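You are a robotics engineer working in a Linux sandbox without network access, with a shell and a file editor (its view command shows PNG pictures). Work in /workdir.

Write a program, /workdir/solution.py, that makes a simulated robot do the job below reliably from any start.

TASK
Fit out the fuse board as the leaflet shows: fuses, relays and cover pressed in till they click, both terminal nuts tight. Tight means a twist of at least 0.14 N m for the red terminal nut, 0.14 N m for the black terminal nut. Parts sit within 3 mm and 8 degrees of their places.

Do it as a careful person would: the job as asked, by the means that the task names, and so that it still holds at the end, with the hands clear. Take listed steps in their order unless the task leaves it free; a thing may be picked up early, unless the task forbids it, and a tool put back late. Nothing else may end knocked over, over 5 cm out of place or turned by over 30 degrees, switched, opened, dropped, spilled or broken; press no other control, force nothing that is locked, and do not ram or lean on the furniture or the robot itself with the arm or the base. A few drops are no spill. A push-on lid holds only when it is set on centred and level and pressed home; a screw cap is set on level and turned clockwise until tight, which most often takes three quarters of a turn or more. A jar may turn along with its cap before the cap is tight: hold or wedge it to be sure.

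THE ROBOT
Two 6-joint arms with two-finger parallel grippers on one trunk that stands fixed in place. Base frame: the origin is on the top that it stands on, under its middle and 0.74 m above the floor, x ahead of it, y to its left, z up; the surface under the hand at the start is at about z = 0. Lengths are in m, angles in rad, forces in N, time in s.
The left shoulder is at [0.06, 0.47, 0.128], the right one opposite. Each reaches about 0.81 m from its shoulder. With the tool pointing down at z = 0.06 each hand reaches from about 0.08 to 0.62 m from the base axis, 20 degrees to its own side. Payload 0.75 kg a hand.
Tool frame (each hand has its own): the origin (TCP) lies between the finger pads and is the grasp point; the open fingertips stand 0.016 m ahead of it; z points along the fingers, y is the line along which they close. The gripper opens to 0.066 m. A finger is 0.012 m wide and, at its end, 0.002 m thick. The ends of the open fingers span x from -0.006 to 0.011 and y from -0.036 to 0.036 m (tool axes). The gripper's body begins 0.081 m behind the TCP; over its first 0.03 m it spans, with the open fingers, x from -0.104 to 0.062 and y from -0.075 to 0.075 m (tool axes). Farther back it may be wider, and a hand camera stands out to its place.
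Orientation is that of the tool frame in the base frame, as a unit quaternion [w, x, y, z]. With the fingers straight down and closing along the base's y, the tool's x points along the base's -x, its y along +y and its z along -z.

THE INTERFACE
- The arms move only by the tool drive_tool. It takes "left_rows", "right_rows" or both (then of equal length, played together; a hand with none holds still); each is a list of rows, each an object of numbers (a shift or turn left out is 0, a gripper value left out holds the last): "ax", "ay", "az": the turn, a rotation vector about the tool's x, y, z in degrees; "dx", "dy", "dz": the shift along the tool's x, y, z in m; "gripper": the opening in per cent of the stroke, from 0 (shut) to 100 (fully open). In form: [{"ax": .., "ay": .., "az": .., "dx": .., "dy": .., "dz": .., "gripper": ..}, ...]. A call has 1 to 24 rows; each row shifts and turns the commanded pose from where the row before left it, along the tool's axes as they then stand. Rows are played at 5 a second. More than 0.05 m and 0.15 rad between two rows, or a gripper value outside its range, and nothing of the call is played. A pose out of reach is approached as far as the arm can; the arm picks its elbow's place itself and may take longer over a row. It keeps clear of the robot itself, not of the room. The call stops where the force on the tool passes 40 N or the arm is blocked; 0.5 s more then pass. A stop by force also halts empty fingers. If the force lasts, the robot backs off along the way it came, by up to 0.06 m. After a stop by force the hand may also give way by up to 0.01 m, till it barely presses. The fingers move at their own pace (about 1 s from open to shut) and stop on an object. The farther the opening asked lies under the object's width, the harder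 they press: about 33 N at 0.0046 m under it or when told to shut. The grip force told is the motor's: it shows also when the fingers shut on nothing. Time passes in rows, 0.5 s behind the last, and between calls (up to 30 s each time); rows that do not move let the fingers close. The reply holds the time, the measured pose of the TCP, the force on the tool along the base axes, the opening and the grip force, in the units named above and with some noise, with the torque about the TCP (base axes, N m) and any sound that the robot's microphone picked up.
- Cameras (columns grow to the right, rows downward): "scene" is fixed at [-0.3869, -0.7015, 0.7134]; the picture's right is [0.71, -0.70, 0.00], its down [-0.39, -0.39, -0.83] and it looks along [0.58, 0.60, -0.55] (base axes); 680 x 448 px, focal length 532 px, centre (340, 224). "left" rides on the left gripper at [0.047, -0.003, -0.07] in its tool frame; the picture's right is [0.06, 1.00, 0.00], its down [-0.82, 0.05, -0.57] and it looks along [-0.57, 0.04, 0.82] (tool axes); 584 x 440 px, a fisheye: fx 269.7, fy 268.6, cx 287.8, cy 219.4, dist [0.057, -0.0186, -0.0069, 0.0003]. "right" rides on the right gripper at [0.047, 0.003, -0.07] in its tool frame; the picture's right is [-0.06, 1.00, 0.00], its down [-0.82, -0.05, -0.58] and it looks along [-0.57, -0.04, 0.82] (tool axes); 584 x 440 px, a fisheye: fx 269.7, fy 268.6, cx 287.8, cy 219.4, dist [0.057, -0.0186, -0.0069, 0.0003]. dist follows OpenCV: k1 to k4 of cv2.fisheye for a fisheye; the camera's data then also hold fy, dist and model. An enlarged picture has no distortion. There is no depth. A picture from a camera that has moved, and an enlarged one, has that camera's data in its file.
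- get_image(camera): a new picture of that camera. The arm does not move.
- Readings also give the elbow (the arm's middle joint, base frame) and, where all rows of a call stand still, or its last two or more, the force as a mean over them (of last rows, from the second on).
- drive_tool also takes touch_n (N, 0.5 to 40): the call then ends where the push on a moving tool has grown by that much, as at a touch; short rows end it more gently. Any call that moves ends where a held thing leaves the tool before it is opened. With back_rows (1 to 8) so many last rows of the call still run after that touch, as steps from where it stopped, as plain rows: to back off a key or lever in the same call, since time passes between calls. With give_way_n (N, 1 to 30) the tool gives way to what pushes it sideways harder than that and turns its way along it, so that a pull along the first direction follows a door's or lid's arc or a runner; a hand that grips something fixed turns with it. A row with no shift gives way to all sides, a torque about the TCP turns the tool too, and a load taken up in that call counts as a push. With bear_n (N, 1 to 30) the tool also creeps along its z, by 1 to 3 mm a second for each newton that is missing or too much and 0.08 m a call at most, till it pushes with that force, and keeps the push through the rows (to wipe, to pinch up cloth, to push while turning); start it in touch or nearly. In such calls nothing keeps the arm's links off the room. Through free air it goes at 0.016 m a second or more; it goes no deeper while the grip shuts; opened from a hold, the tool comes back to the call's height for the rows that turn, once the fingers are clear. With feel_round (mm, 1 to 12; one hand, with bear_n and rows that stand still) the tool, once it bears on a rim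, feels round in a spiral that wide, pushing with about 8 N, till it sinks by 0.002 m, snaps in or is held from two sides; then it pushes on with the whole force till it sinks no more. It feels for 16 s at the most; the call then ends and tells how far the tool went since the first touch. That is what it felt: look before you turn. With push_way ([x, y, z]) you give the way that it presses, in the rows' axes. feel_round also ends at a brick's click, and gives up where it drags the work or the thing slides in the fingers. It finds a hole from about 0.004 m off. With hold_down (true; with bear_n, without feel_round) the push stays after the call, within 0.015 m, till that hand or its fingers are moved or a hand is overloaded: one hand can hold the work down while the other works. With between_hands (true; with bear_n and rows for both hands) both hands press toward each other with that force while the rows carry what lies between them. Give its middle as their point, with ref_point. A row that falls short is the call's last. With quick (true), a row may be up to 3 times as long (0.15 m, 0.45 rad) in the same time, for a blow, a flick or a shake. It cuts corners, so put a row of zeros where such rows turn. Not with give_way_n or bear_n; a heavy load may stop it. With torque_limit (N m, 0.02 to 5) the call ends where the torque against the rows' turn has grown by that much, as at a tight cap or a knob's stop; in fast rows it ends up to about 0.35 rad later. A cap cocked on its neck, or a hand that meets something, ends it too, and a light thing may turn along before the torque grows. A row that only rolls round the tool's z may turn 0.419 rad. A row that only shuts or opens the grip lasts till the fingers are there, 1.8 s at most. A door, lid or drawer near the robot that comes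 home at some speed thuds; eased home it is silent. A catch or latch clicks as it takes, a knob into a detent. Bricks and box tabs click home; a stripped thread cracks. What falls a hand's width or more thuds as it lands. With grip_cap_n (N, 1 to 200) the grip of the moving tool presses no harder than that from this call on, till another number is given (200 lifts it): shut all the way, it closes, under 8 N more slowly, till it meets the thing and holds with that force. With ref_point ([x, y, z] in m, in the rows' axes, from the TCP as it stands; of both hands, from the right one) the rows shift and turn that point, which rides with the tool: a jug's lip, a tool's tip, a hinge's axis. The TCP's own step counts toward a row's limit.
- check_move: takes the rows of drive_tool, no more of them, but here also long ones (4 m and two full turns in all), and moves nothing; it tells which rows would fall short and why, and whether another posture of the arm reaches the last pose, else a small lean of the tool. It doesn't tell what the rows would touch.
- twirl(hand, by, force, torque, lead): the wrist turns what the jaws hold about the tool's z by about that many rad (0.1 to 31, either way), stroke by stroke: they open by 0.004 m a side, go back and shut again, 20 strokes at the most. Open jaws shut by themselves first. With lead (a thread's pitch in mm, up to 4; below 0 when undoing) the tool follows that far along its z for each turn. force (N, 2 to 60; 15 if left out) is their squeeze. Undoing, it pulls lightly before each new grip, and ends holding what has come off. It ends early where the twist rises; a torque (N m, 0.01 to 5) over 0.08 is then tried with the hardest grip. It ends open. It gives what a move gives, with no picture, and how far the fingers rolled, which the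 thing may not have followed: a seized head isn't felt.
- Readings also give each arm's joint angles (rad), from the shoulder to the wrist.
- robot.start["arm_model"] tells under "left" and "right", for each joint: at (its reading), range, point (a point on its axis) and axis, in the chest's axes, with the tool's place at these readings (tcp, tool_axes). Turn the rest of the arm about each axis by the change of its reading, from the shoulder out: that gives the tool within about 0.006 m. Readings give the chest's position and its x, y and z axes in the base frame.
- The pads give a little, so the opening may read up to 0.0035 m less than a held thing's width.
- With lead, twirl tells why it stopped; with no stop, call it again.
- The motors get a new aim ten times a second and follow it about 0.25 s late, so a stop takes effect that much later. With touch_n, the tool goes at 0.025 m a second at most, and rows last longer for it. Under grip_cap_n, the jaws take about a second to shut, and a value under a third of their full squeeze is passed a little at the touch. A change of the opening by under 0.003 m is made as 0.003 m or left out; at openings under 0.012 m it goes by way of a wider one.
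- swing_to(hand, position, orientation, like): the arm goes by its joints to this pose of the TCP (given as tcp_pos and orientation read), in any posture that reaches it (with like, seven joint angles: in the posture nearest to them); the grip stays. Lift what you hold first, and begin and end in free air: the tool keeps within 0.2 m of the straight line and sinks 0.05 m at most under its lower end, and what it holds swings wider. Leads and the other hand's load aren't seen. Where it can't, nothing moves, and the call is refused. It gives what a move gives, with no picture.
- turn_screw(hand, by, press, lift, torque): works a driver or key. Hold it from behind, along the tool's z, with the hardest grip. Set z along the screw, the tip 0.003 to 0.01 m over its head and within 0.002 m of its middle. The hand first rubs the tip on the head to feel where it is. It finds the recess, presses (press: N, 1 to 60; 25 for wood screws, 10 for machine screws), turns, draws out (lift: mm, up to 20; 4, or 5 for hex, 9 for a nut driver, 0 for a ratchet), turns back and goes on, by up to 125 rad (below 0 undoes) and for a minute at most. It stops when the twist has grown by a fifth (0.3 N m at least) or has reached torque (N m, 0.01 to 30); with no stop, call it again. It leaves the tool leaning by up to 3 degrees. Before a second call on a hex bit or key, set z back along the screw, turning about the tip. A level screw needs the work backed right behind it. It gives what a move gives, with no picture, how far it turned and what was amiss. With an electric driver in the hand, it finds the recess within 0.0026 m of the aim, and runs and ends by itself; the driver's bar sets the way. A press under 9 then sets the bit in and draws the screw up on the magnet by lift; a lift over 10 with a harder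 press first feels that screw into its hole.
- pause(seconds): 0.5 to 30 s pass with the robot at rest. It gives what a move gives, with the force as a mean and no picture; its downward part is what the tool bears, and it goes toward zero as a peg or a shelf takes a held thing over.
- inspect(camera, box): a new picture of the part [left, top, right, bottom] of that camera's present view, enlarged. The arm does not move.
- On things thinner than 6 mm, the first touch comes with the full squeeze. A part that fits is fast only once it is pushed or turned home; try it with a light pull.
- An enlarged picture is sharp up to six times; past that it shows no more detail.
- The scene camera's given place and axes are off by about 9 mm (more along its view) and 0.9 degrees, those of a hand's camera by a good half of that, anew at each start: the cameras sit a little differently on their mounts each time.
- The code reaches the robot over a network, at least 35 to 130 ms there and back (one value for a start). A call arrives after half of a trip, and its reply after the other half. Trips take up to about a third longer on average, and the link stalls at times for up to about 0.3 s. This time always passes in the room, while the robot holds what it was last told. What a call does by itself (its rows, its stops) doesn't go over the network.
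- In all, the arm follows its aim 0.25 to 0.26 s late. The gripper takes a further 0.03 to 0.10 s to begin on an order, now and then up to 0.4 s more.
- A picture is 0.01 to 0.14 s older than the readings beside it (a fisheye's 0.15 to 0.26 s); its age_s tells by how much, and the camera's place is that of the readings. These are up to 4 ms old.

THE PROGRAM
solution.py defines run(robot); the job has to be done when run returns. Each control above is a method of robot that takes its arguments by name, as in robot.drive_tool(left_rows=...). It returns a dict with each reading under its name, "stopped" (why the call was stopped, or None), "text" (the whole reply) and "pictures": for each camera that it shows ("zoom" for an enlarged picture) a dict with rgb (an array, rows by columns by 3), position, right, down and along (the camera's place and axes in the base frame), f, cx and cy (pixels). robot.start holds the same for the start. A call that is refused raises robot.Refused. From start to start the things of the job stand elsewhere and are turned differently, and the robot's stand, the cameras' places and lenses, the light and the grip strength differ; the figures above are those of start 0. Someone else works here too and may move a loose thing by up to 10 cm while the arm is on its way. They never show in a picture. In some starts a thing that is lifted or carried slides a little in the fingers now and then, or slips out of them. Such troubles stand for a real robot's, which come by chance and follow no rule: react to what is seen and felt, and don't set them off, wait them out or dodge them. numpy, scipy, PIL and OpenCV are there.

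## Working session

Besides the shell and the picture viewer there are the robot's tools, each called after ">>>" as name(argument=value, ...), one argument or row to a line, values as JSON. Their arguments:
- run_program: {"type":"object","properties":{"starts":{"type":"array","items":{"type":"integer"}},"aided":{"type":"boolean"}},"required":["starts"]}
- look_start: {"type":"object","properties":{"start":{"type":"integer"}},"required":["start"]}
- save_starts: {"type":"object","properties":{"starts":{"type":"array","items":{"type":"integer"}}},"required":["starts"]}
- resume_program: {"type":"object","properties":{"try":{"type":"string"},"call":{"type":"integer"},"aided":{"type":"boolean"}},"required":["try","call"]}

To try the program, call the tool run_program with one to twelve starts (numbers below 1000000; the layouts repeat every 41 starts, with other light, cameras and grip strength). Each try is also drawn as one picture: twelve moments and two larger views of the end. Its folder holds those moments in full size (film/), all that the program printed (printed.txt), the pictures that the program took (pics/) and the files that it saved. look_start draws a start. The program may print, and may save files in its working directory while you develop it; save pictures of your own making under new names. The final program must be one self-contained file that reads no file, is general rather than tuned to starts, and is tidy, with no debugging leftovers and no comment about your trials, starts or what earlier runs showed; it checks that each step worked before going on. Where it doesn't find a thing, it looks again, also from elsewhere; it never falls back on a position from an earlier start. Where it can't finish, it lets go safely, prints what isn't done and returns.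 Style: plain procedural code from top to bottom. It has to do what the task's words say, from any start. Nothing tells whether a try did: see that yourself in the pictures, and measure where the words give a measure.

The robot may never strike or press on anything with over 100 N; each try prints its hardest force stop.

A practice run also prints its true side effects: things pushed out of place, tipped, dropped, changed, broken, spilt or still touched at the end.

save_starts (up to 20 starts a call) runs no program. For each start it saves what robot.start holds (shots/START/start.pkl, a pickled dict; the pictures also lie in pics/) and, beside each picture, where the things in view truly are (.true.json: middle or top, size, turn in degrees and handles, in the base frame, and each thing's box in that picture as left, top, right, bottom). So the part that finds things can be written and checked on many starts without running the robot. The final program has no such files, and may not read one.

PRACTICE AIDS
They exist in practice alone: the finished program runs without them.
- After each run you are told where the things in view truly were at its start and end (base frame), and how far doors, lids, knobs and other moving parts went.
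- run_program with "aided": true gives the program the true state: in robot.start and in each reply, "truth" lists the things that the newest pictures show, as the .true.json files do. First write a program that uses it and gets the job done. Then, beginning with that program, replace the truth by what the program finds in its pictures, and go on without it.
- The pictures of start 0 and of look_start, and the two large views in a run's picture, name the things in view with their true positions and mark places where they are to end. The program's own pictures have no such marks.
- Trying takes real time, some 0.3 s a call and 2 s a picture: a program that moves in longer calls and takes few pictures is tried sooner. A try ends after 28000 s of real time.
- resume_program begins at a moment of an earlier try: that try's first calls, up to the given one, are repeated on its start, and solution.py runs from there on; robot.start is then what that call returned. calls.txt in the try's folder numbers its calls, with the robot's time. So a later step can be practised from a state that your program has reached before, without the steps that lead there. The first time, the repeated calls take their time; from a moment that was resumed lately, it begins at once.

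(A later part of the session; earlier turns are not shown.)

```bash
cd /workdir; cat src/p6_parts.py
```

```text
# ---------------------------------------------------------------- finding the parts

HUES = {"red": 2, "orange": 23, "yellow": 49, "green": 131, "blue": -138, "cream": 47, "black": 0, "clear": -165}
DIRECTIONS = circle(0, 0, 1)
PRINT_WIDTH = 0.009


def balanced(job, view):
    """A view's picture in shares of the bare table's colour."""
    pixels = np.stack(grid(*[np.arange(0, size, 5.0) for size in view.grey.shape[::-1]]), -1)
    x, y, _ = carry(inverse(job.board), point_at_height(view, pixels, 0)).T
    bare = ((sample(view.free, pixels) > 0.9) & (np.abs(x + 0.05) < 0.55) & (np.abs(y + 0.05) < 0.3)
            & ((np.abs(x + 0.1) > 0.27) | (np.abs(y) > 0.085)))
    colours = sample(view.rgb, pixels[bare] if bare.sum() > 100 else pixels)
    return (view.rgb / np.median(colours[colours.sum(1) >= np.median(colours.sum(1))], 0)).astype(np.float32)


def chroma(image, colour):
    """Each pixel's colour as a complex number that is real for the given hue, and its brightness."""
    red, green, blue = np.moveaxis(blur(image, 0.9 if colour in ("cream", "clear") else 0.5), -1, 0)
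    return (red - (green + blue) / 2 + 0.866j * (green - blue)) * np.exp(-1j * HUES[colour] * DEG), (red + green + blue) / 3


def outline_image(view, colour):
    """A picture that rises from a part of this colour toward its surroundings."""
    tint, level = chroma(view.balanced, colour)
    if colour == "black":
        return 2 * level
    own = tint.real - np.minimum(np.abs(tint.imag), np.maximum(tint.real, 0)) * (colour != "clear")
    return (own * {"green": -2.4, "cream": -6, "clear": -12}.get(colour, -1.5)).astype(np.float32)


def likeness(image, colour):
    """How strongly each pixel shows a colour, and which pixels count as having it."""
    tint, level = chroma(image, colour)
    level = np.maximum(level, 0.12)
    tint /= level + 0.1
    along, aside = tint.real.astype(np.float32), np.abs(tint.imag)
    if colour == "black":
        shade = -np.log(level)
        sharp = np.hypot(*np.gradient(blur(shade, 0.6))) > 0.1
        bulk = grown(opened(closed(level < 0.55, 2), 3), 1)
        return shade, (level < 0.55) & (np.abs(tint) < 0.13) & grown(sharp, 1) & bulk
    if colour == "cream":
        return 5 * along, (along > 0.06) & (aside < 0.6 * along) & (level > 0.35) & ~grown(np.abs(tint) > 0.3, 3)
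    return along, (along > 0.3) & (aside < (0.5 if colour in ("green", "blue") else 0.2) * along)


def paint_solid(mask, view, pose, solid, value, grow):
    """Paint a box as the fisheye bends it."""
    x, y, z = np.linspace(*solid, 2 if length(solid[1] - solid[0]) < 0.06 else 7).T
    for x_span in zip(x, x[1:]):
        for y_span in zip(y, y[1:]):
            corners = carry(inverse(view.pose) @ pose, np.stack(grid(x_span, y_span, z[[0, -1]]), -1))
            if (unit(corners)[:, 2] > 0.2).all():
                paint_hull(mask, project(view.lens, corners), value, grow)


def open_pixels(job, view, colour):
    """Where a part of this colour can be told from the fingers and the fixed things."""
    free, (sheet, _) = view.free.copy(), job.fixtures["leaflet"]
    solids = {"black": BOARD_SOLIDS[:3] + HOUSINGS, "clear": BOARD_SOLIDS[:2], "cream": RACK_SOLIDS + BOARD_SOLIDS[-4:]}.get(colour, BOARD_SOLIDS[-4:])
    for solid in solids:
        paint_solid(free, view, job.board, solid, 0, 2)
    for pose in np.concatenate([foot_plates(arm) for arm in job.arms]) if colour == "black" else ():
        paint_solid(free, view, pose, FOOT_PLATE, 0, 1)
    if job.leaflet_found:
        paint_solid(free, view, sheet, LEAFLET_FACE, 0, 0)
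    return free


def blobs_in(job, view, colour):
    """Patches of a colour that are about as large as a part, with their extents in all directions."""
    strength, mask = likeness(view.balanced, colour)
    free = open_pixels(job, view, colour)
    mask = closed(mask & (free > 0), 2) if colour == "black" else opened(closed(mask & (free > 0), 1), 1)
    if colour in FUSE_COLOURS:
        mask = closed(mask, int(PRINT_WIDTH / 2 * view.lens.focal[0] / max(view.pose[2, 3] - 0.03, 0.13)))
    blobs = []
    for contour in cv2.findContours(mask.astype(np.uint8), cv2.RETR_EXTERNAL, cv2.CHAIN_APPROX_SIMPLE)[0]:
        hull, (left, top, width, height) = cv2.convexHull(contour), cv2.boundingRect(contour)
        spot = point_at_height(view, [left + (width - 1) / 2, top + (height - 1) / 2], 0.012)
        scale = length(spot - view.pose[:3, 3]) / view.lens.focal[0]
        if cv2.contourArea(hull) * scale ** 2 < 120 * MM ** 2 or max(width, height) * scale > 0.07 or scale > 2.3 * MM:
            continue
        corner = np.maximum([left - 6, top - 6], 0)
        crop = np.s_[corner[1]:top + height + 6, corner[0]:left + width + 6]
        values, usable = strength[crop], free[crop] > 0
        own = cv2.fillConvexPoly(np.zeros(values.shape, np.uint8), hull - corner, 1) > 0
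        ring = grown(own, 4) & ~grown(own, 2) & usable
        inside, outside = np.median(values[own]), np.median(values[ring]) if ring.any() else np.inf
        if inside - outside < 0.22 or colour == "black" and np.percentile(values[own], 85) < 1.08:
            continue
        fine = blur(cv2.resize(values, None, fx=3, fy=3), 2)
        brink = (np.hypot(*np.gradient(fine)) > 0.03 * (inside - outside)) & (cv2.Laplacian(fine, -1) < 0)
        brink &= np.kron(grown(own, 1) & usable, np.ones((3, 3), bool)) & (fine > 0.3 * inside + 0.7 * outside)
        if brink.sum() < 30:
            continue
        outline = (np.argwhere(brink)[:, ::-1] - 1) / 3 + corner
        reach = outline @ DIRECTIONS.T
        whole = sample(free, outline[reach.argmax(0)] + 2 * DIRECTIONS) > 0.99
        blobs.append(Record(view=view, extents=reach.max(0) + 0.2, whole=whole,
                            scale=scale, spot=spot, ray=unit(spot - view.pose[:3, 3])))
    return blobs


def meeting_point(blobs):
    """The point nearest to the blobs' lines of sight; one line alone meets the usual height of a part."""
    across = [np.eye(3) - np.outer(blob.ray, blob.ray) for blob in blobs]
    level = np.diag([0, 0, 0.003])
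    return np.linalg.solve(sum(across) + level, sum(a @ blob.spot for a, blob in zip(across, blobs)) + level @ blobs[0].spot)


def group_blobs(blobs):
    """Sets of blobs from different views that show the same thing, the best attested first."""
    groups = []
    while True:
        best = []
        for index, first in enumerate(blobs):
            for second in blobs[index + 1:]:
                if second.view is not first.view and length(second.spot - first.spot) < 0.06:
                    point = meeting_point([first, second])
                    near = {id(b.view): b for b in blobs if length(np.cross(b.ray, point - b.spot)) < 4 * MM + 2.5 * b.scale}
                    if -0.006 < point[2] < 0.055 and len(near) > len(best):
                        best = list(near.values())
        if len(best) < 2:
            return groups
        groups.append(best)
        blobs = [blob for blob in blobs if not any(blob is taken for taken in best)]


def outline_misfit(kind, blobs, poses):
    """Move each pose to where the blobs put it; return the poses and how badly their outlines then fit, in mm."""
    poses = poses.copy()
    for _ in range(2):
        normal, pull, misfit = np.eye(3) * 3000, 0, 0
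        for blob in blobs:
            ways = DIRECTIONS[blob.whole]
            gap = blob.extents[blob.whole] - (pixels_of(blob.view, carry(poses, kind.hull)) @ ways.T).max(1)
            gap -= kind.model.rounding / blob.scale
            move = gap @ ways @ inverse(ways.T @ ways + 0.1 * np.eye(2))
            misfit += np.minimum(np.abs(gap - move @ ways.T), 5).sum(1)
            middle = poses[:, :3, 3].mean(0)
            slopes = (pixels_of(blob.view, middle + 1e-5 * np.eye(3)) - pixels_of(blob.view, middle[None])) / 1e-5 @ ways.T
            normal, pull = normal + slopes @ slopes.T, pull + gap @ slopes.T
        poses[:, :3, 3] += pull @ inverse(normal)
    return poses, misfit / max(sum(blob.whole.sum() * MM / blob.scale for blob in blobs), 1)


def rest_poses(kind, yaws):
    """The ways a kind lies on the table, about the middle of its body."""
    return spin(Z, np.array(yaws) * DEG) @ shift(z=-kind.rest[2, 3]) @ kind.rest


def distance_from_others(job, colour, points):
    things = [*job.fixtures.values(), *((part.pose, part.kind.solids) for part in job.parts
                                        if part.pose is not None and part.colour != colour)]
    return gaps(points[None], 0, [obstacle(pose, solid) for pose, solids in things for solid in solids], -1)[0]


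def laid_flat(kind, pose):
    """The nearest pose in which a part lies on the table on one of its faces."""
    up = pose[2, :3]
    face = up * (np.abs(up) == np.abs(up).max())
    pose = pose @ from_twist(np.r_[unit(np.cross(face, up)) * np.arccos(min(length(face), 1)), 0, 0, 0])
    return shift(z=-carry(pose, kind.skin)[:, 2].min()) @ pose


def fit_outlines(job, kind, blobs, in_the_open):
    """The pose of the body that best explains some blobs, and its misfit in mm. Lying at rest is preferred."""
    middle = shift(*meeting_point(blobs))
    poses, misfits = outline_misfit(kind, blobs, middle @ rest_poses(kind, np.arange(0, 180, 180 if kind is NUT else 2)))
    resting = poses[misfits.argmin()]
    misfit = misfits.min() + max(abs(resting[2, 3] - kind.rest[2, 3]) / MM - 3, 0) / 8
    if resting[2, 3] - kind.rest[2, 3] < (3 if kind is FUSE else 5) * MM:
        resting[2, 3] += 0.75 * (kind.rest[2, 3] - resting[2, 3])
    lenience = 0.12 if kind is FUSE and not in_the_open else 0.6
    if misfit < 0.15 + lenience:
        return resting, misfit
    turns = from_twist(np.c_[Rotation.random(1500, job.random).as_rotvec(), np.zeros((1500, 3))])
    poses, misfits = outline_misfit(kind, blobs, np.concatenate([middle @ turns, resting[None]]))
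    for spread in (8, 4, 2, 1):
        best = poses[np.argsort(misfits)[:8]]
        twists = job.random.normal(0, np.r_[[spread * DEG] * 3, 0, 0, 0], (240, 6))
        poses, misfits = outline_misfit(kind, blobs, np.concatenate([best, np.repeat(best, 30, 0) @ from_twist(twists)]))
    return (poses[misfits.argmin()], misfits.min() + lenience) if misfits.min() + lenience < misfit else (resting, misfit)


def leg_evidence(kind, pose, blobs):
    """Whether the views show (above 0) or deny the edges of a part's blades or pins in this pose."""
    rises = [np.zeros(20)]
    for blob in blobs:
        view, shown = blob.view, outline_misfit(kind, [blob], pose[None])[0][0]
        beside = view.free.copy()
        paint_hull(beside, pixels_of(view, carry(shown, box_corners(kind.solids[0]))), 0, 2)
        edges = visible_edges(kind.legs, shown, view, beside)
        if len(edges.pixels):
            across, along = edges.across[:, None], edges.across[:, None, ::-1] * [1, -1]
            line = edges.pixels[:, None] + np.arange(-3, 3.1)[:, None] * across
            profiles = [sample(view.balanced, line + k * along) for k in (-1.5, 0, 1.5)]
            steps = length(sum(profiles)[:, 2:] - sum(profiles)[:, :-2]) / 3
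            sharpness = steps.max(1) - steps.min(1) - 0.5 * length(profiles[0] - profiles[2]).mean(1)
            rises.append(np.clip(sharpness, 0, 0.25) - 0.045)
    return np.concatenate(rises).mean()


def choose_end(job, kind, pose, blobs):
    """Turn a fitted body so that its legs are where the views and the ground allow. Also tells how sure that is."""
    poses = pose @ kind.ends
    ground = [obstacle(job.board, solid) for solid in job.fixtures["board"][1]]
    room = gaps(carry(poses, kind.skin), 0, ground) / MM
    scores = np.array([leg_evidence(kind, pose, blobs) for pose in poses]) - 0.02 * np.maximum(np.abs(room) - 4, 0)
    if kind is not FUSE:
        scores += 0.1 * poses[:, 2, 2]
    return poses[scores.argmax()], np.diff(np.sort(scores))[-1]


def standing_relay(job, blobs):
    """The pose of the black relay if it stands where the blobs are. They take in its shadow, so its edges are traced."""
    views = [blob.view for blob in sorted(blobs, key=lambda blob: blob.scale / (blob.whole.mean() + 0.01))[:3]]
    shots = [(view, outline_image(view, "black"), open_pixels(job, view, "black")) for view in views]
    trials = [[fit_edges(RELAY.model, start, [shot], [3, 2, 2, 1.5], np.r_[0.005, 0.005, 0.1, 0.003, 0.003, 0.001], 0.12, np.eye(4))
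               for shot in shots for start in search_edges(RELAY.model, [guess], shot, 8)]
              for guess in on_table(*meeting_point(blobs)[:2], np.arange(0, 180, 15) * DEG) @ RELAY.rest]
    good = max(([fit for fit in fits if fit.share > 0.7] for fits in trials), key=lambda fits: sum(fit.matched for fit in fits))
    if len(good) < 2 or sum(fit.matched for fit in good) < 110:
        return None
    twists = [to_twist(inverse(good[0].pose) @ fit.pose) for fit in good]
    return good[0].pose @ from_twist(np.average(twists, 0, [fit.matched for fit in good]))


def identify(job, colour, blobs):
    """Which kind of part a group of blobs shows and how it lies, or None. What leans on nothing must lie flat."""
    kinds = {kind.name: kind for named, kind, _ in STEPS if named == colour}.values()
    in_the_open = distance_from_others(job, colour, meeting_point(blobs)[None]) > 0.026
    pose, misfit, kind = standing_relay(job, blobs) if colour == "black" else None, 0.5, RELAY
    if pose is None:
        pose, misfit, kind = min(((*fit_outlines(job, kind, blobs, in_the_open), kind) for kind in kinds), key=lambda fit: fit[1])
    if misfit > (2.0 if colour in ("black", "cream") else 3.5):
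        return None
    pose, sureness = choose_end(job, kind, pose, blobs)
    pose = shift(z=max(-carry(pose, kind.skin)[:, 2].min() - 0.5 * MM, 0)) @ pose
    edges = carry(pose, np.vstack([kind.model.edges, kind.legs.edges])[:, :3])
    flat = in_the_open or distance_from_others(job, colour, edges) > 0.005
    return Record(kind=kind, pose=laid_flat(kind, pose) if flat else pose, flat=flat, misfit=misfit,
                  sureness=sureness, scale=sorted(blob.scale for blob in blobs)[1])


def cached_blobs(job, view, colour):
    if colour not in view.blobs:
        view.blobs[colour] = blobs_in(job, view, colour)
    return view.blobs[colour]


def points_at(blob, part):
    return part.pose is not None and length(np.cross(blob.ray, part.pose[:3, 3] - blob.spot)) < 0.014


def in_plain_sight(job, view, part):
    eye, middle = view.pose[:3, 3], part.pose[:3, 3]
    pixels = pixels_of(view, carry(part.pose, part.kind.hull))
    return length(eye - middle) < 0.25 and sample(open_pixels(job, view, part.colour), pixels).mean() > 0.6


def update_parts(job, views):
    """Bring the places of the loose parts up to date with some views. A part that has gone loses its place."""
    for colour in list(HUES)[:-1]:
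        parts = [part for part in job.parts if part.colour == colour]
        loose = [part for part in parts if not part.fitted]
        blobs = [blob for view in views for blob in cached_blobs(job, view, colour)] if loose else []
        blobs = [blob for blob in blobs if not any(part.fitted and points_at(blob, part) for part in parts)]
        finds = [find for find in (identify(job, colour, group) for group in group_blobs(blobs)) if find]
        for part in loose:
            if part.pose is not None:
                same = [find for find in finds if length(find.pose[:3, 3] - part.pose[:3, 3]) < 0.018]
                finds = [find for find in finds if not any(find is other for other in same)]
                if same and same[0].scale < max(part.scale, 0.9 * MM):
                    part.pose = None
                    finds.append(Record(**{**vars(same[0]), "misfit": 0}))
                elif not same and in_plain_sight(job, views[-1], part) and not any(
                        points_at(blob, part) for blob in cached_blobs(job, views[-1], colour)):
                    part.pose = None
        for find in sorted(finds, key=lambda find: find.misfit):
            for part in loose:
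                if part.pose is None and part.kind is find.kind:
                    part.pose, part.flat, part.sureness, part.scale = find.pose, find.flat, find.sureness, find.scale
                    part.seen_from = views[-1].pose
                    break
    cover = job.parts[-1]
    if cover.pose is None or length(views[-1].target - cover.pose[:3, 3]) < 0.03:
        find_cover(job, cover, views)


def find_cover(job, cover, views):
    """Find the clear cover by its tint, and measure it by its outline."""
    shots = [(view, outline_image(view, "clear"), open_pixels(job, view, "clear")) for view in views]
    tints = [np.clip(-image, -0.3, 0.6) * free * (view.balanced[..., 1] > 0.45) for view, image, free in shots]
    score, place = best_rectangle(table_map(views, tints, 0.03), (0.207, 0.127), np.arange(0, 180, 3) * DEG, (0, 0.65, -0.62, 0.62))
    fit = fit_edges(COVER.model, on_table(*place) @ COVER.rest, shots, [12, 8, 5, 4, 3, 2, 2], np.r_[0.003, 0.003, 0.1, 0.02, 0.02, 0.002], 0.06)
    if score > 0.25 and fit.matched > 150 and fit.share > 0.4:
        cover.pose, cover.sureness, cover.seen_from = fit.pose, 1.0, views[-1].pose
    else:
        cover.pose = None


def search(job, wanted, views, centre=None):
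    """Look over the table, the least seen places first, until the wanted parts have been found."""
    spots = np.stack(grid(np.arange(-0.04, 0.62, 0.03), np.arange(-0.52, 0.6, 0.03), [0.01]), -1)
    worth = (gaps(spots[:, None], 0, obstacles_for(job, job.arms[0], planning=True)) > 0).astype(float)
    if centre is not None:
        worth *= 1 + 20 * (length(spots - centre) < 0.12)
    nearness = np.exp(-(length(spots[:, None] - spots) / 0.11) ** 2)
    views = list(views)
    for _ in range(26):
        if views:
            update_parts(job, views)
        if all(part.pose is not None for part in wanted):
            return
        seen = sum((sample(view.free, pixels_of(view, spots)) * (length(spots - view.pose[:3, 3]) < 0.5) for view in views), 0)
        target = spots[(nearness @ (worth * 0.45 ** seen) * (worth > 0)).argmax()]
        worth *= 1 - 0.7 * np.exp(-(length(spots - target) / 0.06) ** 2)
        near = [view for view in views if length(view.target - target) < 0.1]
        view = look_at(job, target, 0.32, [10, 25], near, 0.03)
        views += [view] if view else []


def look_at(job, target, distance, slants, unlike, room, arm=None):
    """Glance at a point with the given or else the nearer arm, or with the other if that one cannot."""
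    for arm in sorted(job.arms, key=lambda other: (other is not arm, -other.side * (target[1] + 0.04))):
        view = glance(job, arm, target, distance, slants, unlike, room)
        if view:
            return view
    return None


def examine(job, part):
    """Look closely at a part from different sides until it is clear how it lies."""
    views, target = [], part.pose[:3, 3]
    for _ in range(5):
        view = look_at(job, target, 0.26 if part.kind is COVER else 0.16, [12, 27, 42], views[-2:], 0.01, views[0].arm if views else None)
        views += [view] if view else []
        if len(views) > 1:
            update_parts(job, views[-3:])
            if part.pose is None:
                return search(job, [part], views[-2:], target)
            if part.seen_from is views[-1].pose and part.sureness > 0.05 and length(part.pose[:3, 3] - target) < 0.04:
                return
            target = part.pose[:3, 3]
```

```bash
cd /workdir; cat src/p7_plan.py
```

```text
# ---------------------------------------------------------------- planning a grip
# A grip is the tool's pose in the part's frame.

PAD_END = np.array([4.5, 0, 16.3]) * MM
PAD_POINTS = PAD_END + np.stack(grid(np.linspace(-4, 4, 5), [0], -np.arange(1, 22, 2)), -1) * MM
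PAD_PLACES = np.stack(grid(np.arange(-10.5, 10.6, 1.5), [0], np.arange(-10, 12.1, 1)), -1) * MM
APPROACH = 0.035


def grip_turns(across, leans):
    """Turns of the tool: about the part's z, and then leaning (camera upward at positive angles)."""
    across, leans = grid(np.array(across) * DEG, np.array(leans) * DEG)
    return spin(Z, across) @ spin(Y, np.pi + leans)


def fitting_turns(kind):
    """The turns of the tool with which a kind is put on the board, and what each costs."""
    across = np.array({NUT.name: np.arange(0, 360, 30), COVER.name: [0, 180]}.get(kind.name, np.arange(0, 360, 90)))
    leans = np.array({FUSE.name: [-10, 0, 10, 20, 28, *range(36, 52, 3)], NUT.name: [0]}.get(kind.name, [-20, -10, 0, 10, 20, 30, 40, 48]))
    turned, leant = grid(across, leans)
    costs = 0.04 * np.abs(leant - 3) if kind is not FUSE else 0.1 * np.maximum(leant - 42, 0) + 1.5 * (turned % 180 == 90)
    return grip_turns(across, leans), costs


def jaw_span(kind, grip):
    """The line in a part on which the fingers close, and where on it the pads meet the part."""
    way = grip[:3, 1] if kind is NUT else np.round(grip[:3, 1])
    if way[2] and kind is FUSE:
        return way, np.sort(kind.skin @ way)[[0, -1]]
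    return way, np.array([-1, 1]) * (kind.half[0] if kind is NUT else np.abs(way) @ kind.half)


def held_width(kind, grip):
    return np.ptp(jaw_span(kind, grip)[1])


def posture_cost(joints):
    return 0.15 / np.maximum(joint_room(joints), 1e-3)


def firm_grips(kind, turn):
    """The grips with one turn of the tool at which both pads bear on the part, and their costs."""
    way, span = jaw_span(kind, turn)
    grips = shift(*way * span.mean()) @ turn @ shift(*(PAD_PLACES - PAD_END).T)
    counts = []
    for end in span:
        pads = carry(grips, PAD_POINTS + [0, end - span.mean(), 0]) - end * way
        touching = (np.abs(pads) < kind.half - 0.7 * MM).all(2)
        if kind is FUSE and end * way[2] < 0:
            on_blade = touching & (np.abs(np.abs(pads[..., 1]) - BLADE_Y * MM) < 4 * MM)
            counts += [2 * (on_blade & (side * pads[..., 0] > 0)).sum(1) for side in (-1, 1)]
        counts.append(touching.sum(1))
    count = np.min(counts, 0)
    middle = (pads * touching[..., None]).sum(1) / np.maximum(counts[-1], 1)[:, None]
    costs = 40 / np.maximum(count, 1) + length(0.8 * grips[:, :2, 3] if kind is NUT else 0.3 * middle[:, :2]) / MM
    return grips[count >= 7], costs[count >= 7]


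def best_grip(kind, turn, start, goal, obstacles, worth):
    """The best grip for one turn of the tool, if any costs less than it is worth; with the room for the fingers in mm."""
    grips, costs = firm_grips(kind, turn)
    best, width = Record(cost=worth, grip=None), held_width(kind, turn)
    for spare, extra in ((0.012, 0), (0.006, 1)):
        closing = np.vstack([finger_spheres(width + gap)[:160] for gap in (0, spare)])
        at_start, at_goal = np.vstack([closing, finger_spheres(width + spare) - [0, 0, 0.012, 0]]), finger_spheres(width + 0.005)
        lowest = np.minimum(*(carry(pose @ grips, closing[:, :3])[..., 2].min(1) for pose in (start, goal)))
        order = np.argsort(costs)
        for some in np.array_split(order[lowest[order] > 1.1 * MM], 6):
            if len(some) and costs[some[0]] + extra < best.cost:
                room = gaps(carry(start @ grips[some], at_start[:, :3]), at_start[:, 3], obstacles, -1) / MM
                later = gaps(carry(goal @ grips[some], at_goal[:, :3]), at_goal[:, 3], obstacles, -1) / MM
                tightness = 0.8 * np.maximum(4 - room, 0) + 2 * np.maximum(2 - room, 0) + 0.8 * np.maximum(4 - later, 0)
                total = np.where((room > -0.5) & (later > 1.5), costs[some] + extra + tightness, np.inf)
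                if total.min() < best.cost:
                    best = Record(cost=total.min(), grip=grips[some[total.argmin()]], opening=width + spare, room=room[total.argmin()])
    return best


def failures_like(part, tools):
    """How often the fingers have failed to get a part from about these poses of the tool."""
    return sum((tools[:, :3, 2] @ failed[:3, 2] > 0.96) & (np.abs(tools[:, :3, 1] @ failed[:3, 1]) > 0.96)
               & (length(tools[:, :3, 3] - failed[:3, 3]) < 0.03) for failed in part.failed_grips)


def cramp(arm, route):
    """The cost of postures that bring the hand near the arm's own foot; infinite if the robot won't go there."""
    return next((cost for cost, slack in ((0, 1), (4, 0), (8, -0.5)) if allowed(arm, [arm.rest, *route + slack * ELBOW_SLACK])), np.inf)


def plan_move(job, part, start, goals, turns, turn_costs):
    """The best arm, grip and goal for taking a part from one pose to one of some others, or None."""
    kind, options = part.kind, []
    for arm in job.arms:
        at_start = solve_joints(arm, start @ turns @ shift(z=-0.012))
        for goal in goals:
            at_goal = solve_joints(arm, goal @ turns @ shift(z=-0.012))
            costs = turn_costs + posture_cost(at_start) + posture_cost(at_goal) + 0.1 * effort(at_start, at_goal)
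            costs += 2 * np.maximum((start @ turns)[:, 2, 2] + 0.75, 0) + 2 * np.maximum((goal @ turns)[:, 2, 2] + 0.75, 0)
            usable = (costs < 12) & ((start @ turns)[:, 2, 2] < -0.4) & ((goal @ turns)[:, 2, 2] < -0.4)
            costs += 4 * failures_like(part, start @ turns)
            options += [(costs[index], arm, goal, turns[index]) for index in np.flatnonzero(usable)]
    around = {arm.name: obstacles_for(job, arm, part, planning=True) for arm in job.arms}
    best = Record(cost=np.inf)
    for cost, arm, goal, turn in sorted(options, key=lambda option: option[0]):
        if cost + (1.7 if kind is NUT else 1.2) > best.cost:
            break
        obstacles = around[arm.name] + [obstacle(pose, leg) for pose in (start, goal) for leg in kind.solids[1:] if kind is COVER]
        plan = best_grip(kind, turn, start, goal, obstacles, best.cost - cost)
        if plan.grip is not None:
            pick, place = start @ plan.grip, goal @ plan.grip
            joints = solve_joints(arm, np.array([pick, pick @ shift(z=-APPROACH), shift(z=0.04) @ pick, place, shift(z=0.05) @ place]))
            room = clearance(arm, joints, plan.opening, obstacles, fingers=False)
            if joint_room(joints).min() > 0.03 and (room > [0.005, 0.005, 0.005, 0.014, 0.014]).all():
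                plan.cost += cost + cramp(arm, joints[[1, 0, 2]]) + cramp(arm, joints[[4, 3]])
                if plan.cost < best.cost:
                    best = Record(**vars(plan), arm=arm, part=part, turn=turn, start=start, goal=goal)
    return best if np.isfinite(best.cost) else None


def seats(job, part):
    return job.board @ shift(*np.array(part.seat) * MM) @ spin(Z, np.arange(0, 360, 30 if part.kind is NUT else 180) * DEG)


def plan_fitting(job, part, start):
    return plan_move(job, part, start, seats(job, part), *fitting_turns(part.kind))


def free_places(job, part, rest):
    """Poses on the table, turned all ways, with room for the part and the fingers."""
    spots = np.stack(grid(np.arange(0.1, 0.52, 0.025), np.arange(-0.45, 0.46, 0.025), [0.045]), -1)
    radius = length(carry(rest, part.kind.skin)[:, :2]).max() + (0.005 if part.kind is COVER else 0.035)
    ring = np.c_[np.vstack([circle(0, 0, radius), circle(0, 0, radius / 2, 8)]), np.full(32, -0.04)]
    spots = spots[gaps(spots[:, None] + ring, 0, obstacles_for(job, job.arms[0], part, planning=True), -1) > 0]
    return (shift(*spots.T[:2])[:, None] @ spin(Z, np.arange(0, 360, 30) * DEG) @ rest).reshape(-1, 4, 4)


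def plan_lifts(job, part, rolls):
    """The ways to lift a part, with the fingers square to it or rolled sideways; a fuse also from head to blade tip."""
    turns = grip_turns(np.arange(0, 360, 30 if part.kind is NUT else 90), np.arange(-180, 180, 10))
    if part.kind is FUSE:
        turns = np.concatenate([turns, spin(X, 90 * DEG) @ grip_turns([0, 180], np.arange(-180, 180, 10))])
    turns = (turns[:, None] @ spin(X, np.array(rolls) * DEG)).reshape(-1, 4, 4)
    plans = (plan_move(job, part, part.pose, [shift(z=0.05) @ part.pose], turn[None], 0)
             for turn in turns[(part.pose @ turns)[:, 2, 2] < -0.4])
    return [plan for plan in plans if plan]


def plan_placing(job, part, rest, lifts):
    """A move that leaves a part in some attitude on a free place; if at rest, on one from which it can be fitted."""
    kind, (turns, costs) = part.kind, fitting_turns(part.kind)
    places = free_places(job, part, rest)
    ease = np.full(len(places), 50.0)
    for arm in job.arms:
        at_seat = np.min([posture_cost(solve_joints(arm, seat @ turns)) for seat in seats(job, part)], 0)
        tools = (places @ inverse(rest) @ kind.rest)[:, None] @ turns
        ease = np.minimum(ease, (posture_cost(solve_joints(arm, tools)) + at_seat + costs + 50 * (tools[..., 2, 2] > -0.6)).min(1))
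    ease += 3 * length(places[:, :3, 3] - part.pose[:3, 3]) + job.random.uniform(0, 0.6, len(places))
    ease += 8 * np.maximum(np.abs(places[:, 1, 3]) - 0.3, 0)
    plans = []
    for place in places[np.argsort(ease)[:40]] if lifts else ():
        plan = plan_move(job, part, part.pose, place @ spin(Z, np.arange(2) * np.pi), np.array([lift.turn for lift in lifts]), 0)
        onward = plan and (plan_fitting(job, part, place) if rest is kind.rest else plan)
        plans += [(plan.cost + 2 * onward.cost, plan)] if onward else []
        if len(plans) == 4:
            break
    return min(plans, key=lambda rated: rated[0])[1] if plans else None


def plan_setting_down(job, part):
    """A move that brings a part nearer to being fitted: to rest, on its side, or just out of a tight place as it lies."""
    lifts = plan_lifts(job, part, [0])
    for rest in part.kind.rests:
        plan = plan_placing(job, part, rest, [lift for lift in lifts if lift.cost < 7])
        if plan:
            return plan
    lifts = sorted(lifts + plan_lifts(job, part, [] if part.kind is NUT else [-15, 15]), key=lambda lift: lift.cost)
    drop = max(carry(part.pose, part.kind.skin)[:, 2].min() - 0.003, 0)
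    return plan_placing(job, part, shift(*-part.pose[:2, 3], -drop) @ part.pose, lifts[:5])
```

```bash
cd /workdir; cat src/p8_hands.py src/p9_job.py
```

```text
# ---------------------------------------------------------------- handling a part

def refit(job, view, part, guess, free, spread, axes, reach):
    """Measure a part in one view, starting from a guess at its pose. None if it does not show."""
    view.balanced = balanced(job, view)
    model, image = part.kind.model, outline_image(view, part.colour)
    coarse = view, np.maximum(image, -0.25), free
    if part.kind is NUT and unit(view.pose[:3, 3] - guess[:3, 3]) @ guess[:3, 2] > 0.6:
        model, image, spread = NUT_HOLE, view.grey, spread * [0.01, 0.01, 0.01, 1, 1, 0.1]
        coarse = view, image, free
    fits = [fit_edges(model, start, [coarse], [5, 4, 3, 2, 2], spread, 0.05, axes)
            for start in [guess, *search_edges(model, [guess], coarse, reach)]]
    best = max(fits, key=lambda fit: fit.share)
    fit = fit_edges(model, best.pose, [(view, image, free)], [2.5, 2, 1.5], spread, 0.05, axes)
    return fit if fit.share > 0.4 else None


def refit_standing(job, arm, part):
    """Measure a part that stands or lies before the hand."""
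    view = look(arm)
    fit = refit(job, view, part, part.pose, view.free, np.r_[0.01, 0.01, 0.04, 0.003, 0.003, 0.002], np.eye(4), 24)
    if fit is None:
        raise Setback("it is not where it was")
    return fit.pose


def holds(arm):
    return arm.held is not None and abs(arm.width + MM - held_width(arm.held.kind, inverse(arm.in_hand))) < 3.5 * MM


def measure_in_hand(job, arm, view):
    """Find how far the held part has slid between the fingers."""
    if not holds(arm):
        raise Setback("it has slipped out of the fingers")
    tool, cover = tool_pose(arm, view.joints), arm.held.kind is COVER
    free = view.free if cover else np.ones_like(view.free)
    for pitch, reach, share in ((0.02 if cover else 0.004, 12, 0.55), (0.02, 28, 0.7)):
        fit = refit(job, view, arm.held, tool @ arm.in_hand, free, np.r_[0.01, pitch, 0.01, 0.004, 0.0005, 0.004], tool, reach)
        if fit is not None and fit.share > share:
            arm.in_hand = inverse(tool) @ fit.pose
            return fit
    return None


def has_turned(job, arm, view):
    """Whether a held fuse shows beyond the outline that it should have."""
    outline, coloured = np.zeros(view.grey.shape, np.uint8), likeness(view.balanced, arm.held.colour)[1].astype(np.uint8)
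    paint_solid(outline, view, tool_pose(arm, view.joints) @ arm.in_hand, FUSE.solids[0], 1, 0)
    for part in job.parts:
        if part is not arm.held and part.pose is not None:
            paint_solid(coloured, view, part.pose, part.kind.solids[0], 0, 4)
    return coloured[grown(outline, 7) & ~grown(outline, 3)].mean() > 0.14


def pick_up(job, plan):
    arm, part = plan.arm, plan.part
    use(job, arm)
    travel(job, arm, solve_joints(arm, part.pose @ plan.grip @ shift(z=-APPROACH)), plan.opening)
    part.failed_grips.append(part.pose @ plan.grip)
    part.pose = refit_standing(job, arm, part)
    play = np.clip(0.4 * plan.room, 0.7, 2) * MM
    for back, tolerance in ((0.015, play), (0.006, 2 * play), (0, 0.8 * MM)):
        glide(arm, part.pose @ plan.grip @ shift(z=-back), tolerance=tolerance)
        grip = inverse(part.pose) @ tool_pose(arm)
        if apart(grip, plan.grip @ shift(z=-back))[0] > 0.0045:
            raise Setback("something is in the fingers' way")
    set_fingers(arm, 0)
    arm.held, arm.plan, arm.in_hand = part, plan, inverse(plan.grip) @ shift(*(plan.grip - grip)[:3, 3])
    arm.in_hand[1, 3] = inverse(plan.grip)[1, 3]
    if not holds(arm):
        raise Setback("the fingers did not get it")
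    rise(arm, 0.04)
    measure_in_hand(job, arm, look(arm))


def has_room(job, arm, tool):
    """Whether the hand, with the fingers as they are, can be at this pose."""
    joints, obstacles, fingers = solve_joints(arm, tool[None]), obstacles_for(job, arm), finger_spheres(arm.width)
    return (joint_room(joints)[0] > -0.03 and clearance(arm, joints, arm.width, obstacles, fingers=False)[0] > 0.004
            and gaps(carry(tool, fingers[:, :3])[None], fingers[:, 3], obstacles)[0] > -MM)


def let_go(arm):
    arm.held.pose, arm.held = tool_pose(arm) @ arm.in_hand, None
    set_fingers(arm, arm.width + 0.007)
    rise(arm, 0.04)


def set_down(job, arm, place):
    """Set the held part down at a place; if it has slid in the fingers, as nearly so as the hand can."""
    planned = place @ arm.plan.grip
    travel(job, arm, solve_joints(arm, shift(z=0.03) @ planned))
    measure_in_hand(job, arm, look(arm))
    tool = place @ inverse(arm.in_hand)
    if not has_room(job, arm, tool):
        sunk = carry(place, arm.held.kind.skin)[:, 2].min() - carry(planned, load_of(arm))[:, 2].min()
        tool = shift(z=max(sunk, 0)) @ planned
    glide(arm, shift(z=0.004) @ tool)
    creep(arm, shift(z=-0.0005) @ tool)
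    let_go(arm)


def locate(job, part):
    if part.pose is None:
        search(job, [part], [], part.last_place)
    if part.pose is not None:
        examine(job, part)
    if part.pose is None:
        raise Lost("it is not to be seen")


def fetch(job, part):
    """Get a part into a hand, first setting it down elsewhere if need be. Returns the plan for fitting it.

    The tilt of a fuse that leans on something is not known well enough, so such a fuse is laid flat first.
    """
    for _ in range(5):
        plan = direct = plan_fitting(job, part, part.pose)
        leaning = part.kind is FUSE and not part.flat
        if direct is None or direct.room < 2 or direct.cost > 10 or part.failed_grips or leaning:
            other = plan_setting_down(job, part)
            plan = other if direct is None or other and other.cost + (-4 if leaning else 2) < direct.cost else direct
        if plan is None:
            raise Setback("the fingers cannot get at it")
        pick_up(job, plan)
        if plan is direct:
            return plan
        set_down(job, plan.arm, plan.goal)
        part.failed_grips = []
        locate(job, part)
    raise Setback("no grip brings it to its place")


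# ---------------------------------------------------------------- pressing a part in

def latched(arm):
    """How many parts have been heard to click in and stay in."""
    return sum(sound.count("snap") - sound.count("pop") for sound in arm.sounds)


def sight_seat(job, arm, seat):
    """Look at the held part and the board. Returns the seat as seen; where little of the board shows, it is only slid a little."""
    view = look(arm)
    measure_in_hand(job, arm, view)
    if arm.held.kind is FUSE and has_turned(job, arm, view) or not has_room(job, arm, seat @ inverse(arm.in_hand)):
        raise Setback("it has shifted too far in the fingers")
    fit = fit_board(job, view) or fit_edges(BOARD, job.board, [board_shot(job, view)], [6, 5, 4, 3, 2, 2, 1.5],
                                            np.r_[[0.004] * 3, 0.003, 0.003, 0.001])
    return (fit.pose if fit.share > 0.62 and fit.matched > 30 else job.board) @ inverse(job.board) @ seat


def line_up(job, arm, seat, height, tolerance=np.inf):
    """Hold the part over its seat. Returns the seat as seen."""
    seen = sight_seat(job, arm, seat)
    glide(arm, shift(z=height) @ seen @ inverse(arm.in_hand), tolerance=tolerance)
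    return seen


def height_over(arm, seat):
    return (inverse(seat) @ tool_pose(arm) @ arm.in_hand)[2, 3]


def feel_round(arm):
    """Let the arm feel for the opening under the part that it holds, and take the push off again."""
    rows, down = arm.name + "_rows", [float(value) for value in -tool_pose(arm)[2, :3]]
    take_readings(arm, arm.robot.drive_tool(**{rows: [{"dz": 0.0}] * 2}, bear_n=9, feel_round=4, push_way=down))
    if not arm.stopped:
        nudge = dict(zip(("dx", "dy", "dz"), (0.002 * value for value in down)))
        take_readings(arm, arm.robot.drive_tool(**{rows: [nudge] * 6}, touch_n=0.5))
    arm.aim = arm.joints


def press_home(arm, depth, forces):
    """Push the tool down by some depth, and then harder and harder, until something clicks or it sinks too far."""
    before, goal = latched(arm), shift(z=-max(depth, 0)) @ tool_pose(arm)
    path = straight(arm, goal, step=0.003)
    aims = led_aims(arm, path)
    for force in forces:
        lead = push_lead(arm, path[-1], np.array([0, 0, -force]))
        if not drive(arm, aims + [path[-1] + lead] * 2, pace=0.25) or latched(arm) > before or tool_pose(arm)[2, 3] < goal[2, 3] - 0.003:
            break
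        aims = []
    drive(arm, [arm.joints], pace=0.4)


def put_in(job, arm, seat):
    """Bring the held part into its seat. Tells whether it has clicked; if not, it stands there and wants a push or a turn."""
    kind = arm.held.kind
    travel(job, arm, solve_joints(arm, shift(z=kind.entry + 0.022) @ seat @ arm.plan.grip))
    for _ in range(3):
        line_up(job, arm, seat, kind.entry + 0.007)
        seen = line_up(job, arm, seat, kind.entry + 0.0025, 0.9 * MM)
        before = latched(arm)
        creep(arm, shift(z=kind.dip) @ seen @ inverse(arm.in_hand))
        if latched(arm) <= before and height_over(arm, seen) > kind.catch:
            feel_round(arm)
        centred = length((tool_pose(arm) @ arm.in_hand - seen)[:2, 3]) < 0.004
        if latched(arm) <= before and centred and height_over(arm, seen) < (kind.catch + MM if kind is FUSE or kind is NUT else 0.006):
            if kind is NUT:
                return False
            press_home(arm, height_over(arm, seen), (11, 15) if kind is FUSE else (11, 17, 23, 29))
            if latched(arm) <= before and kind is FUSE and 0.002 < height_over(arm, sight_seat(job, arm, seat)) < 0.008:
                return False
        if latched(arm) > before:
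            return True
        creep(arm, shift(z=kind.entry + 0.016 - height_over(arm, seen)) @ tool_pose(arm))
    raise Setback("it does not go in")


def stands_in_seat(job, part):
    off = (inverse(seats(job, part)[0]) @ part.pose)[:3]
    return part.kind is not NUT and length(off[:2, 3]) < 0.004 and abs(off[2, 2]) > 0.95 and -0.004 < off[2, 3] < 0.009


def press_with_fingertips(job, part):
    """Press on a part that stands in its seat. It counts as fitted once it clicks."""
    before, seat = latched(job.arms[0]), seats(job, part)[0]
    yaws = job.board_place[2] + np.arange(2) * np.pi + (part.kind is COVER) * np.pi / 2
    tools = shift(*seat[:3, 3] + [0, 0, part.kind.half[2] + 0.011]) @ spin(Z, yaws) @ spin(Y, np.pi) @ shift(*-PAD_END)
    arm, joints = min(((arm, joints) for arm in job.arms for joints in solve_joints(arm, tools)), key=lambda option: posture_cost(option[1]))
    use(job, arm)
    travel(job, arm, joints - 0.07 * np.eye(6)[1])
    set_fingers(arm, 0.01)
    glide(arm, tool_pose(arm, joints), tolerance=MM)
    press_home(arm, 0.011, (11, 17, 23, 29))
    if latched(arm) > before:
        part.pose, part.fitted = seat, True
    rise(arm, 0.04)


# ---------------------------------------------------------------- tightening a nut

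WRIST_TURN = 2.7
NUT_TURNS = 4.5


def roll_to(arm, angle, **options):
    """Turn the wrist alone. Tells whether it got there without a stop."""
    return drive(arm, [np.r_[arm.aim[:5], angle]], **options)


def grip_nut(arm, stud, roll, inward):
    """Grip a nut on its stud anew, with the wrist at this angle and the nut so far inward on the pads."""
    set_fingers(arm, 0.036)
    joints = solve_joints(arm, shift(*stud) @ shift(z=0.0095) @ spin(Y, np.pi))
    joints[5] = roll
    follow(arm, [joints])
    glide(arm, tool_pose(arm, joints) @ shift(x=-inward), tolerance=1.3 * MM)
    set_fingers(arm, 0)
    if not holds(arm):
        raise Setback("it is not on its stud")


def twist_home(arm):
    """Turn a gripped nut on in small steps. Tells whether it bears a twist well over the one asked for."""
    twists = []
    for _ in range(12):
        roll_to(arm, arm.aim[5] + 0.06)
        twists.append(arm.twist)
        if len(twists) > 2 and np.mean(twists[-3:]) > 0.29:
            break
    roll_to(arm, arm.joints[5])
    return np.mean(twists[-3:]) > 0.21 and holds(arm)


def screw_down(arm, seat):
    """Run the held nut down its stud, stroke by stroke, and tighten it. One that jams high up is eased back."""
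    stud, turned = np.r_[(tool_pose(arm) @ arm.in_hand)[:2, 3], seat[2, 3]], 0
    drive(arm, [arm.joints + push_lead(arm, arm.joints, np.array([0, 0, -4.0]))])
    for _ in range(16):
        start = arm.joints[5]
        free = roll_to(arm, WRIST_TURN, torque_limit=0.12)
        turned += arm.joints[5] - start
        if not free:
            grip_nut(arm, stud, 0, 0.0025)
            if twist_home(arm):
                if turned > NUT_TURNS * 2 * np.pi:
                    return
                roll_to(arm, -WRIST_TURN)
                turned -= WRIST_TURN
        grip_nut(arm, stud, -WRIST_TURN, 0)
    raise Setback("it does not get tight")


# ---------------------------------------------------------------- the job

def name_of(part):
    return f"the {part.colour} {part.kind.name}"


def fit_part(job, part):
    locate(job, part)
    if stands_in_seat(job, part):
        press_with_fingertips(job, part)
    if part.fitted:
        return
    plan = fetch(job, part)
    part.fitted = put_in(job, plan.arm, plan.goal)
    if part.kind is NUT:
        screw_down(plan.arm, plan.goal)
        part.fitted = True
    let_go(plan.arm)
    part.pose = plan.goal
    if not part.fitted:
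        press_with_fingertips(job, part)
    if not part.fitted:
        raise Setback("it does not click in")


def unlatched(job):
    """How many of the parts that had clicked in have been heard to come out again."""
    return sum(part.fitted and part.kind is not NUT for part in job.parts) - latched(job.arms[0])


def check_fitted(job, near):
    """Go over the parts that had clicked in, the nearest first, until the one that has come loose is found."""
    for part in sorted(job.parts, key=lambda part: length(part.pose[:3, 3] - near) if part.fitted else 0):
        if part.fitted and part.kind is not NUT and unlatched(job) > 0:
            part.fitted = False
            try:
                if part.kind is FUSE:
                    examine(job, part)
            finally:
                part.fitted = part.pose is not None and stands_in_seat(job, part)
            if part.fitted:
                press_with_fingertips(job, part)


def free_hands(job):
    """After a setback: put a held part back where it was taken, note a lost one, and lift the hands clear."""
    for arm in job.arms:
        part, tool = arm.held, tool_pose(arm)
        try:
            if holds(arm):
                if tool[2, 3] < 0.1:
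                    rise(arm, 0.03)
                set_down(job, arm, arm.plan.start)
            elif part is not None:
                part.pose, part.last_place, arm.held = None, tool[:3, 3] * [1, 1, 0], None
                set_fingers(arm, arm.plan.opening)
                rise(arm, 0.03)
        except Setback as setback:
            print(f"Could not put {name_of(part)} back: {setback}.")


def persist(job, what, step, tries):
    """Do a step, and try again after a setback. Tells whether it worked."""
    while tries > 0:
        tries -= 1
        try:
            if not any(arm.held for arm in job.arms):
                step()
                return True
        except (Setback, job.robot.Refused, ValueError) as setback:
            print(f"Setback with {what}: {setback}.")
            tries -= 4 * isinstance(setback, Lost)
        free_hands(job)
    return False


def make_job(robot):
    sounds = []
    parts = [Record(colour=colour, kind=kind, seat=seat, pose=None, last_place=None, fitted=False, scale=1, sureness=0,
                    flat=True, seen_from=None, failed_grips=[]) for colour, kind, seat in STEPS]
    return Record(robot=robot, arms=[make_arm(robot, "left", 1, sounds), make_arm(robot, "right", -1, sounds)], parts=parts,
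                  sightings=[], board_place=np.zeros(3), leaflet_found=False, random=np.random.default_rng(0))


def run(robot):
    job = make_job(robot)
    going = persist(job, "the first look round", lambda: search(job, job.parts, survey(job)), 3)
    for _ in range(len(job.parts) + 4):
        part = next((part for part in job.parts if not part.fitted), None)
        if not going or part is None:
            break
        going = (persist(job, name_of(part), lambda: part.fitted or fit_part(job, part), 10)
                 and persist(job, "a loose part", lambda: check_fitted(job, part.pose[:3, 3]), 2))
    for arm in job.arms:
        persist(job, f"the {arm.name} arm's way back", lambda: travel(job, arm, arm.rest), 3)
    undone = [name_of(part) for part in job.parts if not part.fitted] + ["a part that has come loose"] * (unlatched(job) > 0)
    print(f"Not done: {', '.join(undone)}." if undone else "The fuse board is fitted out.")
```

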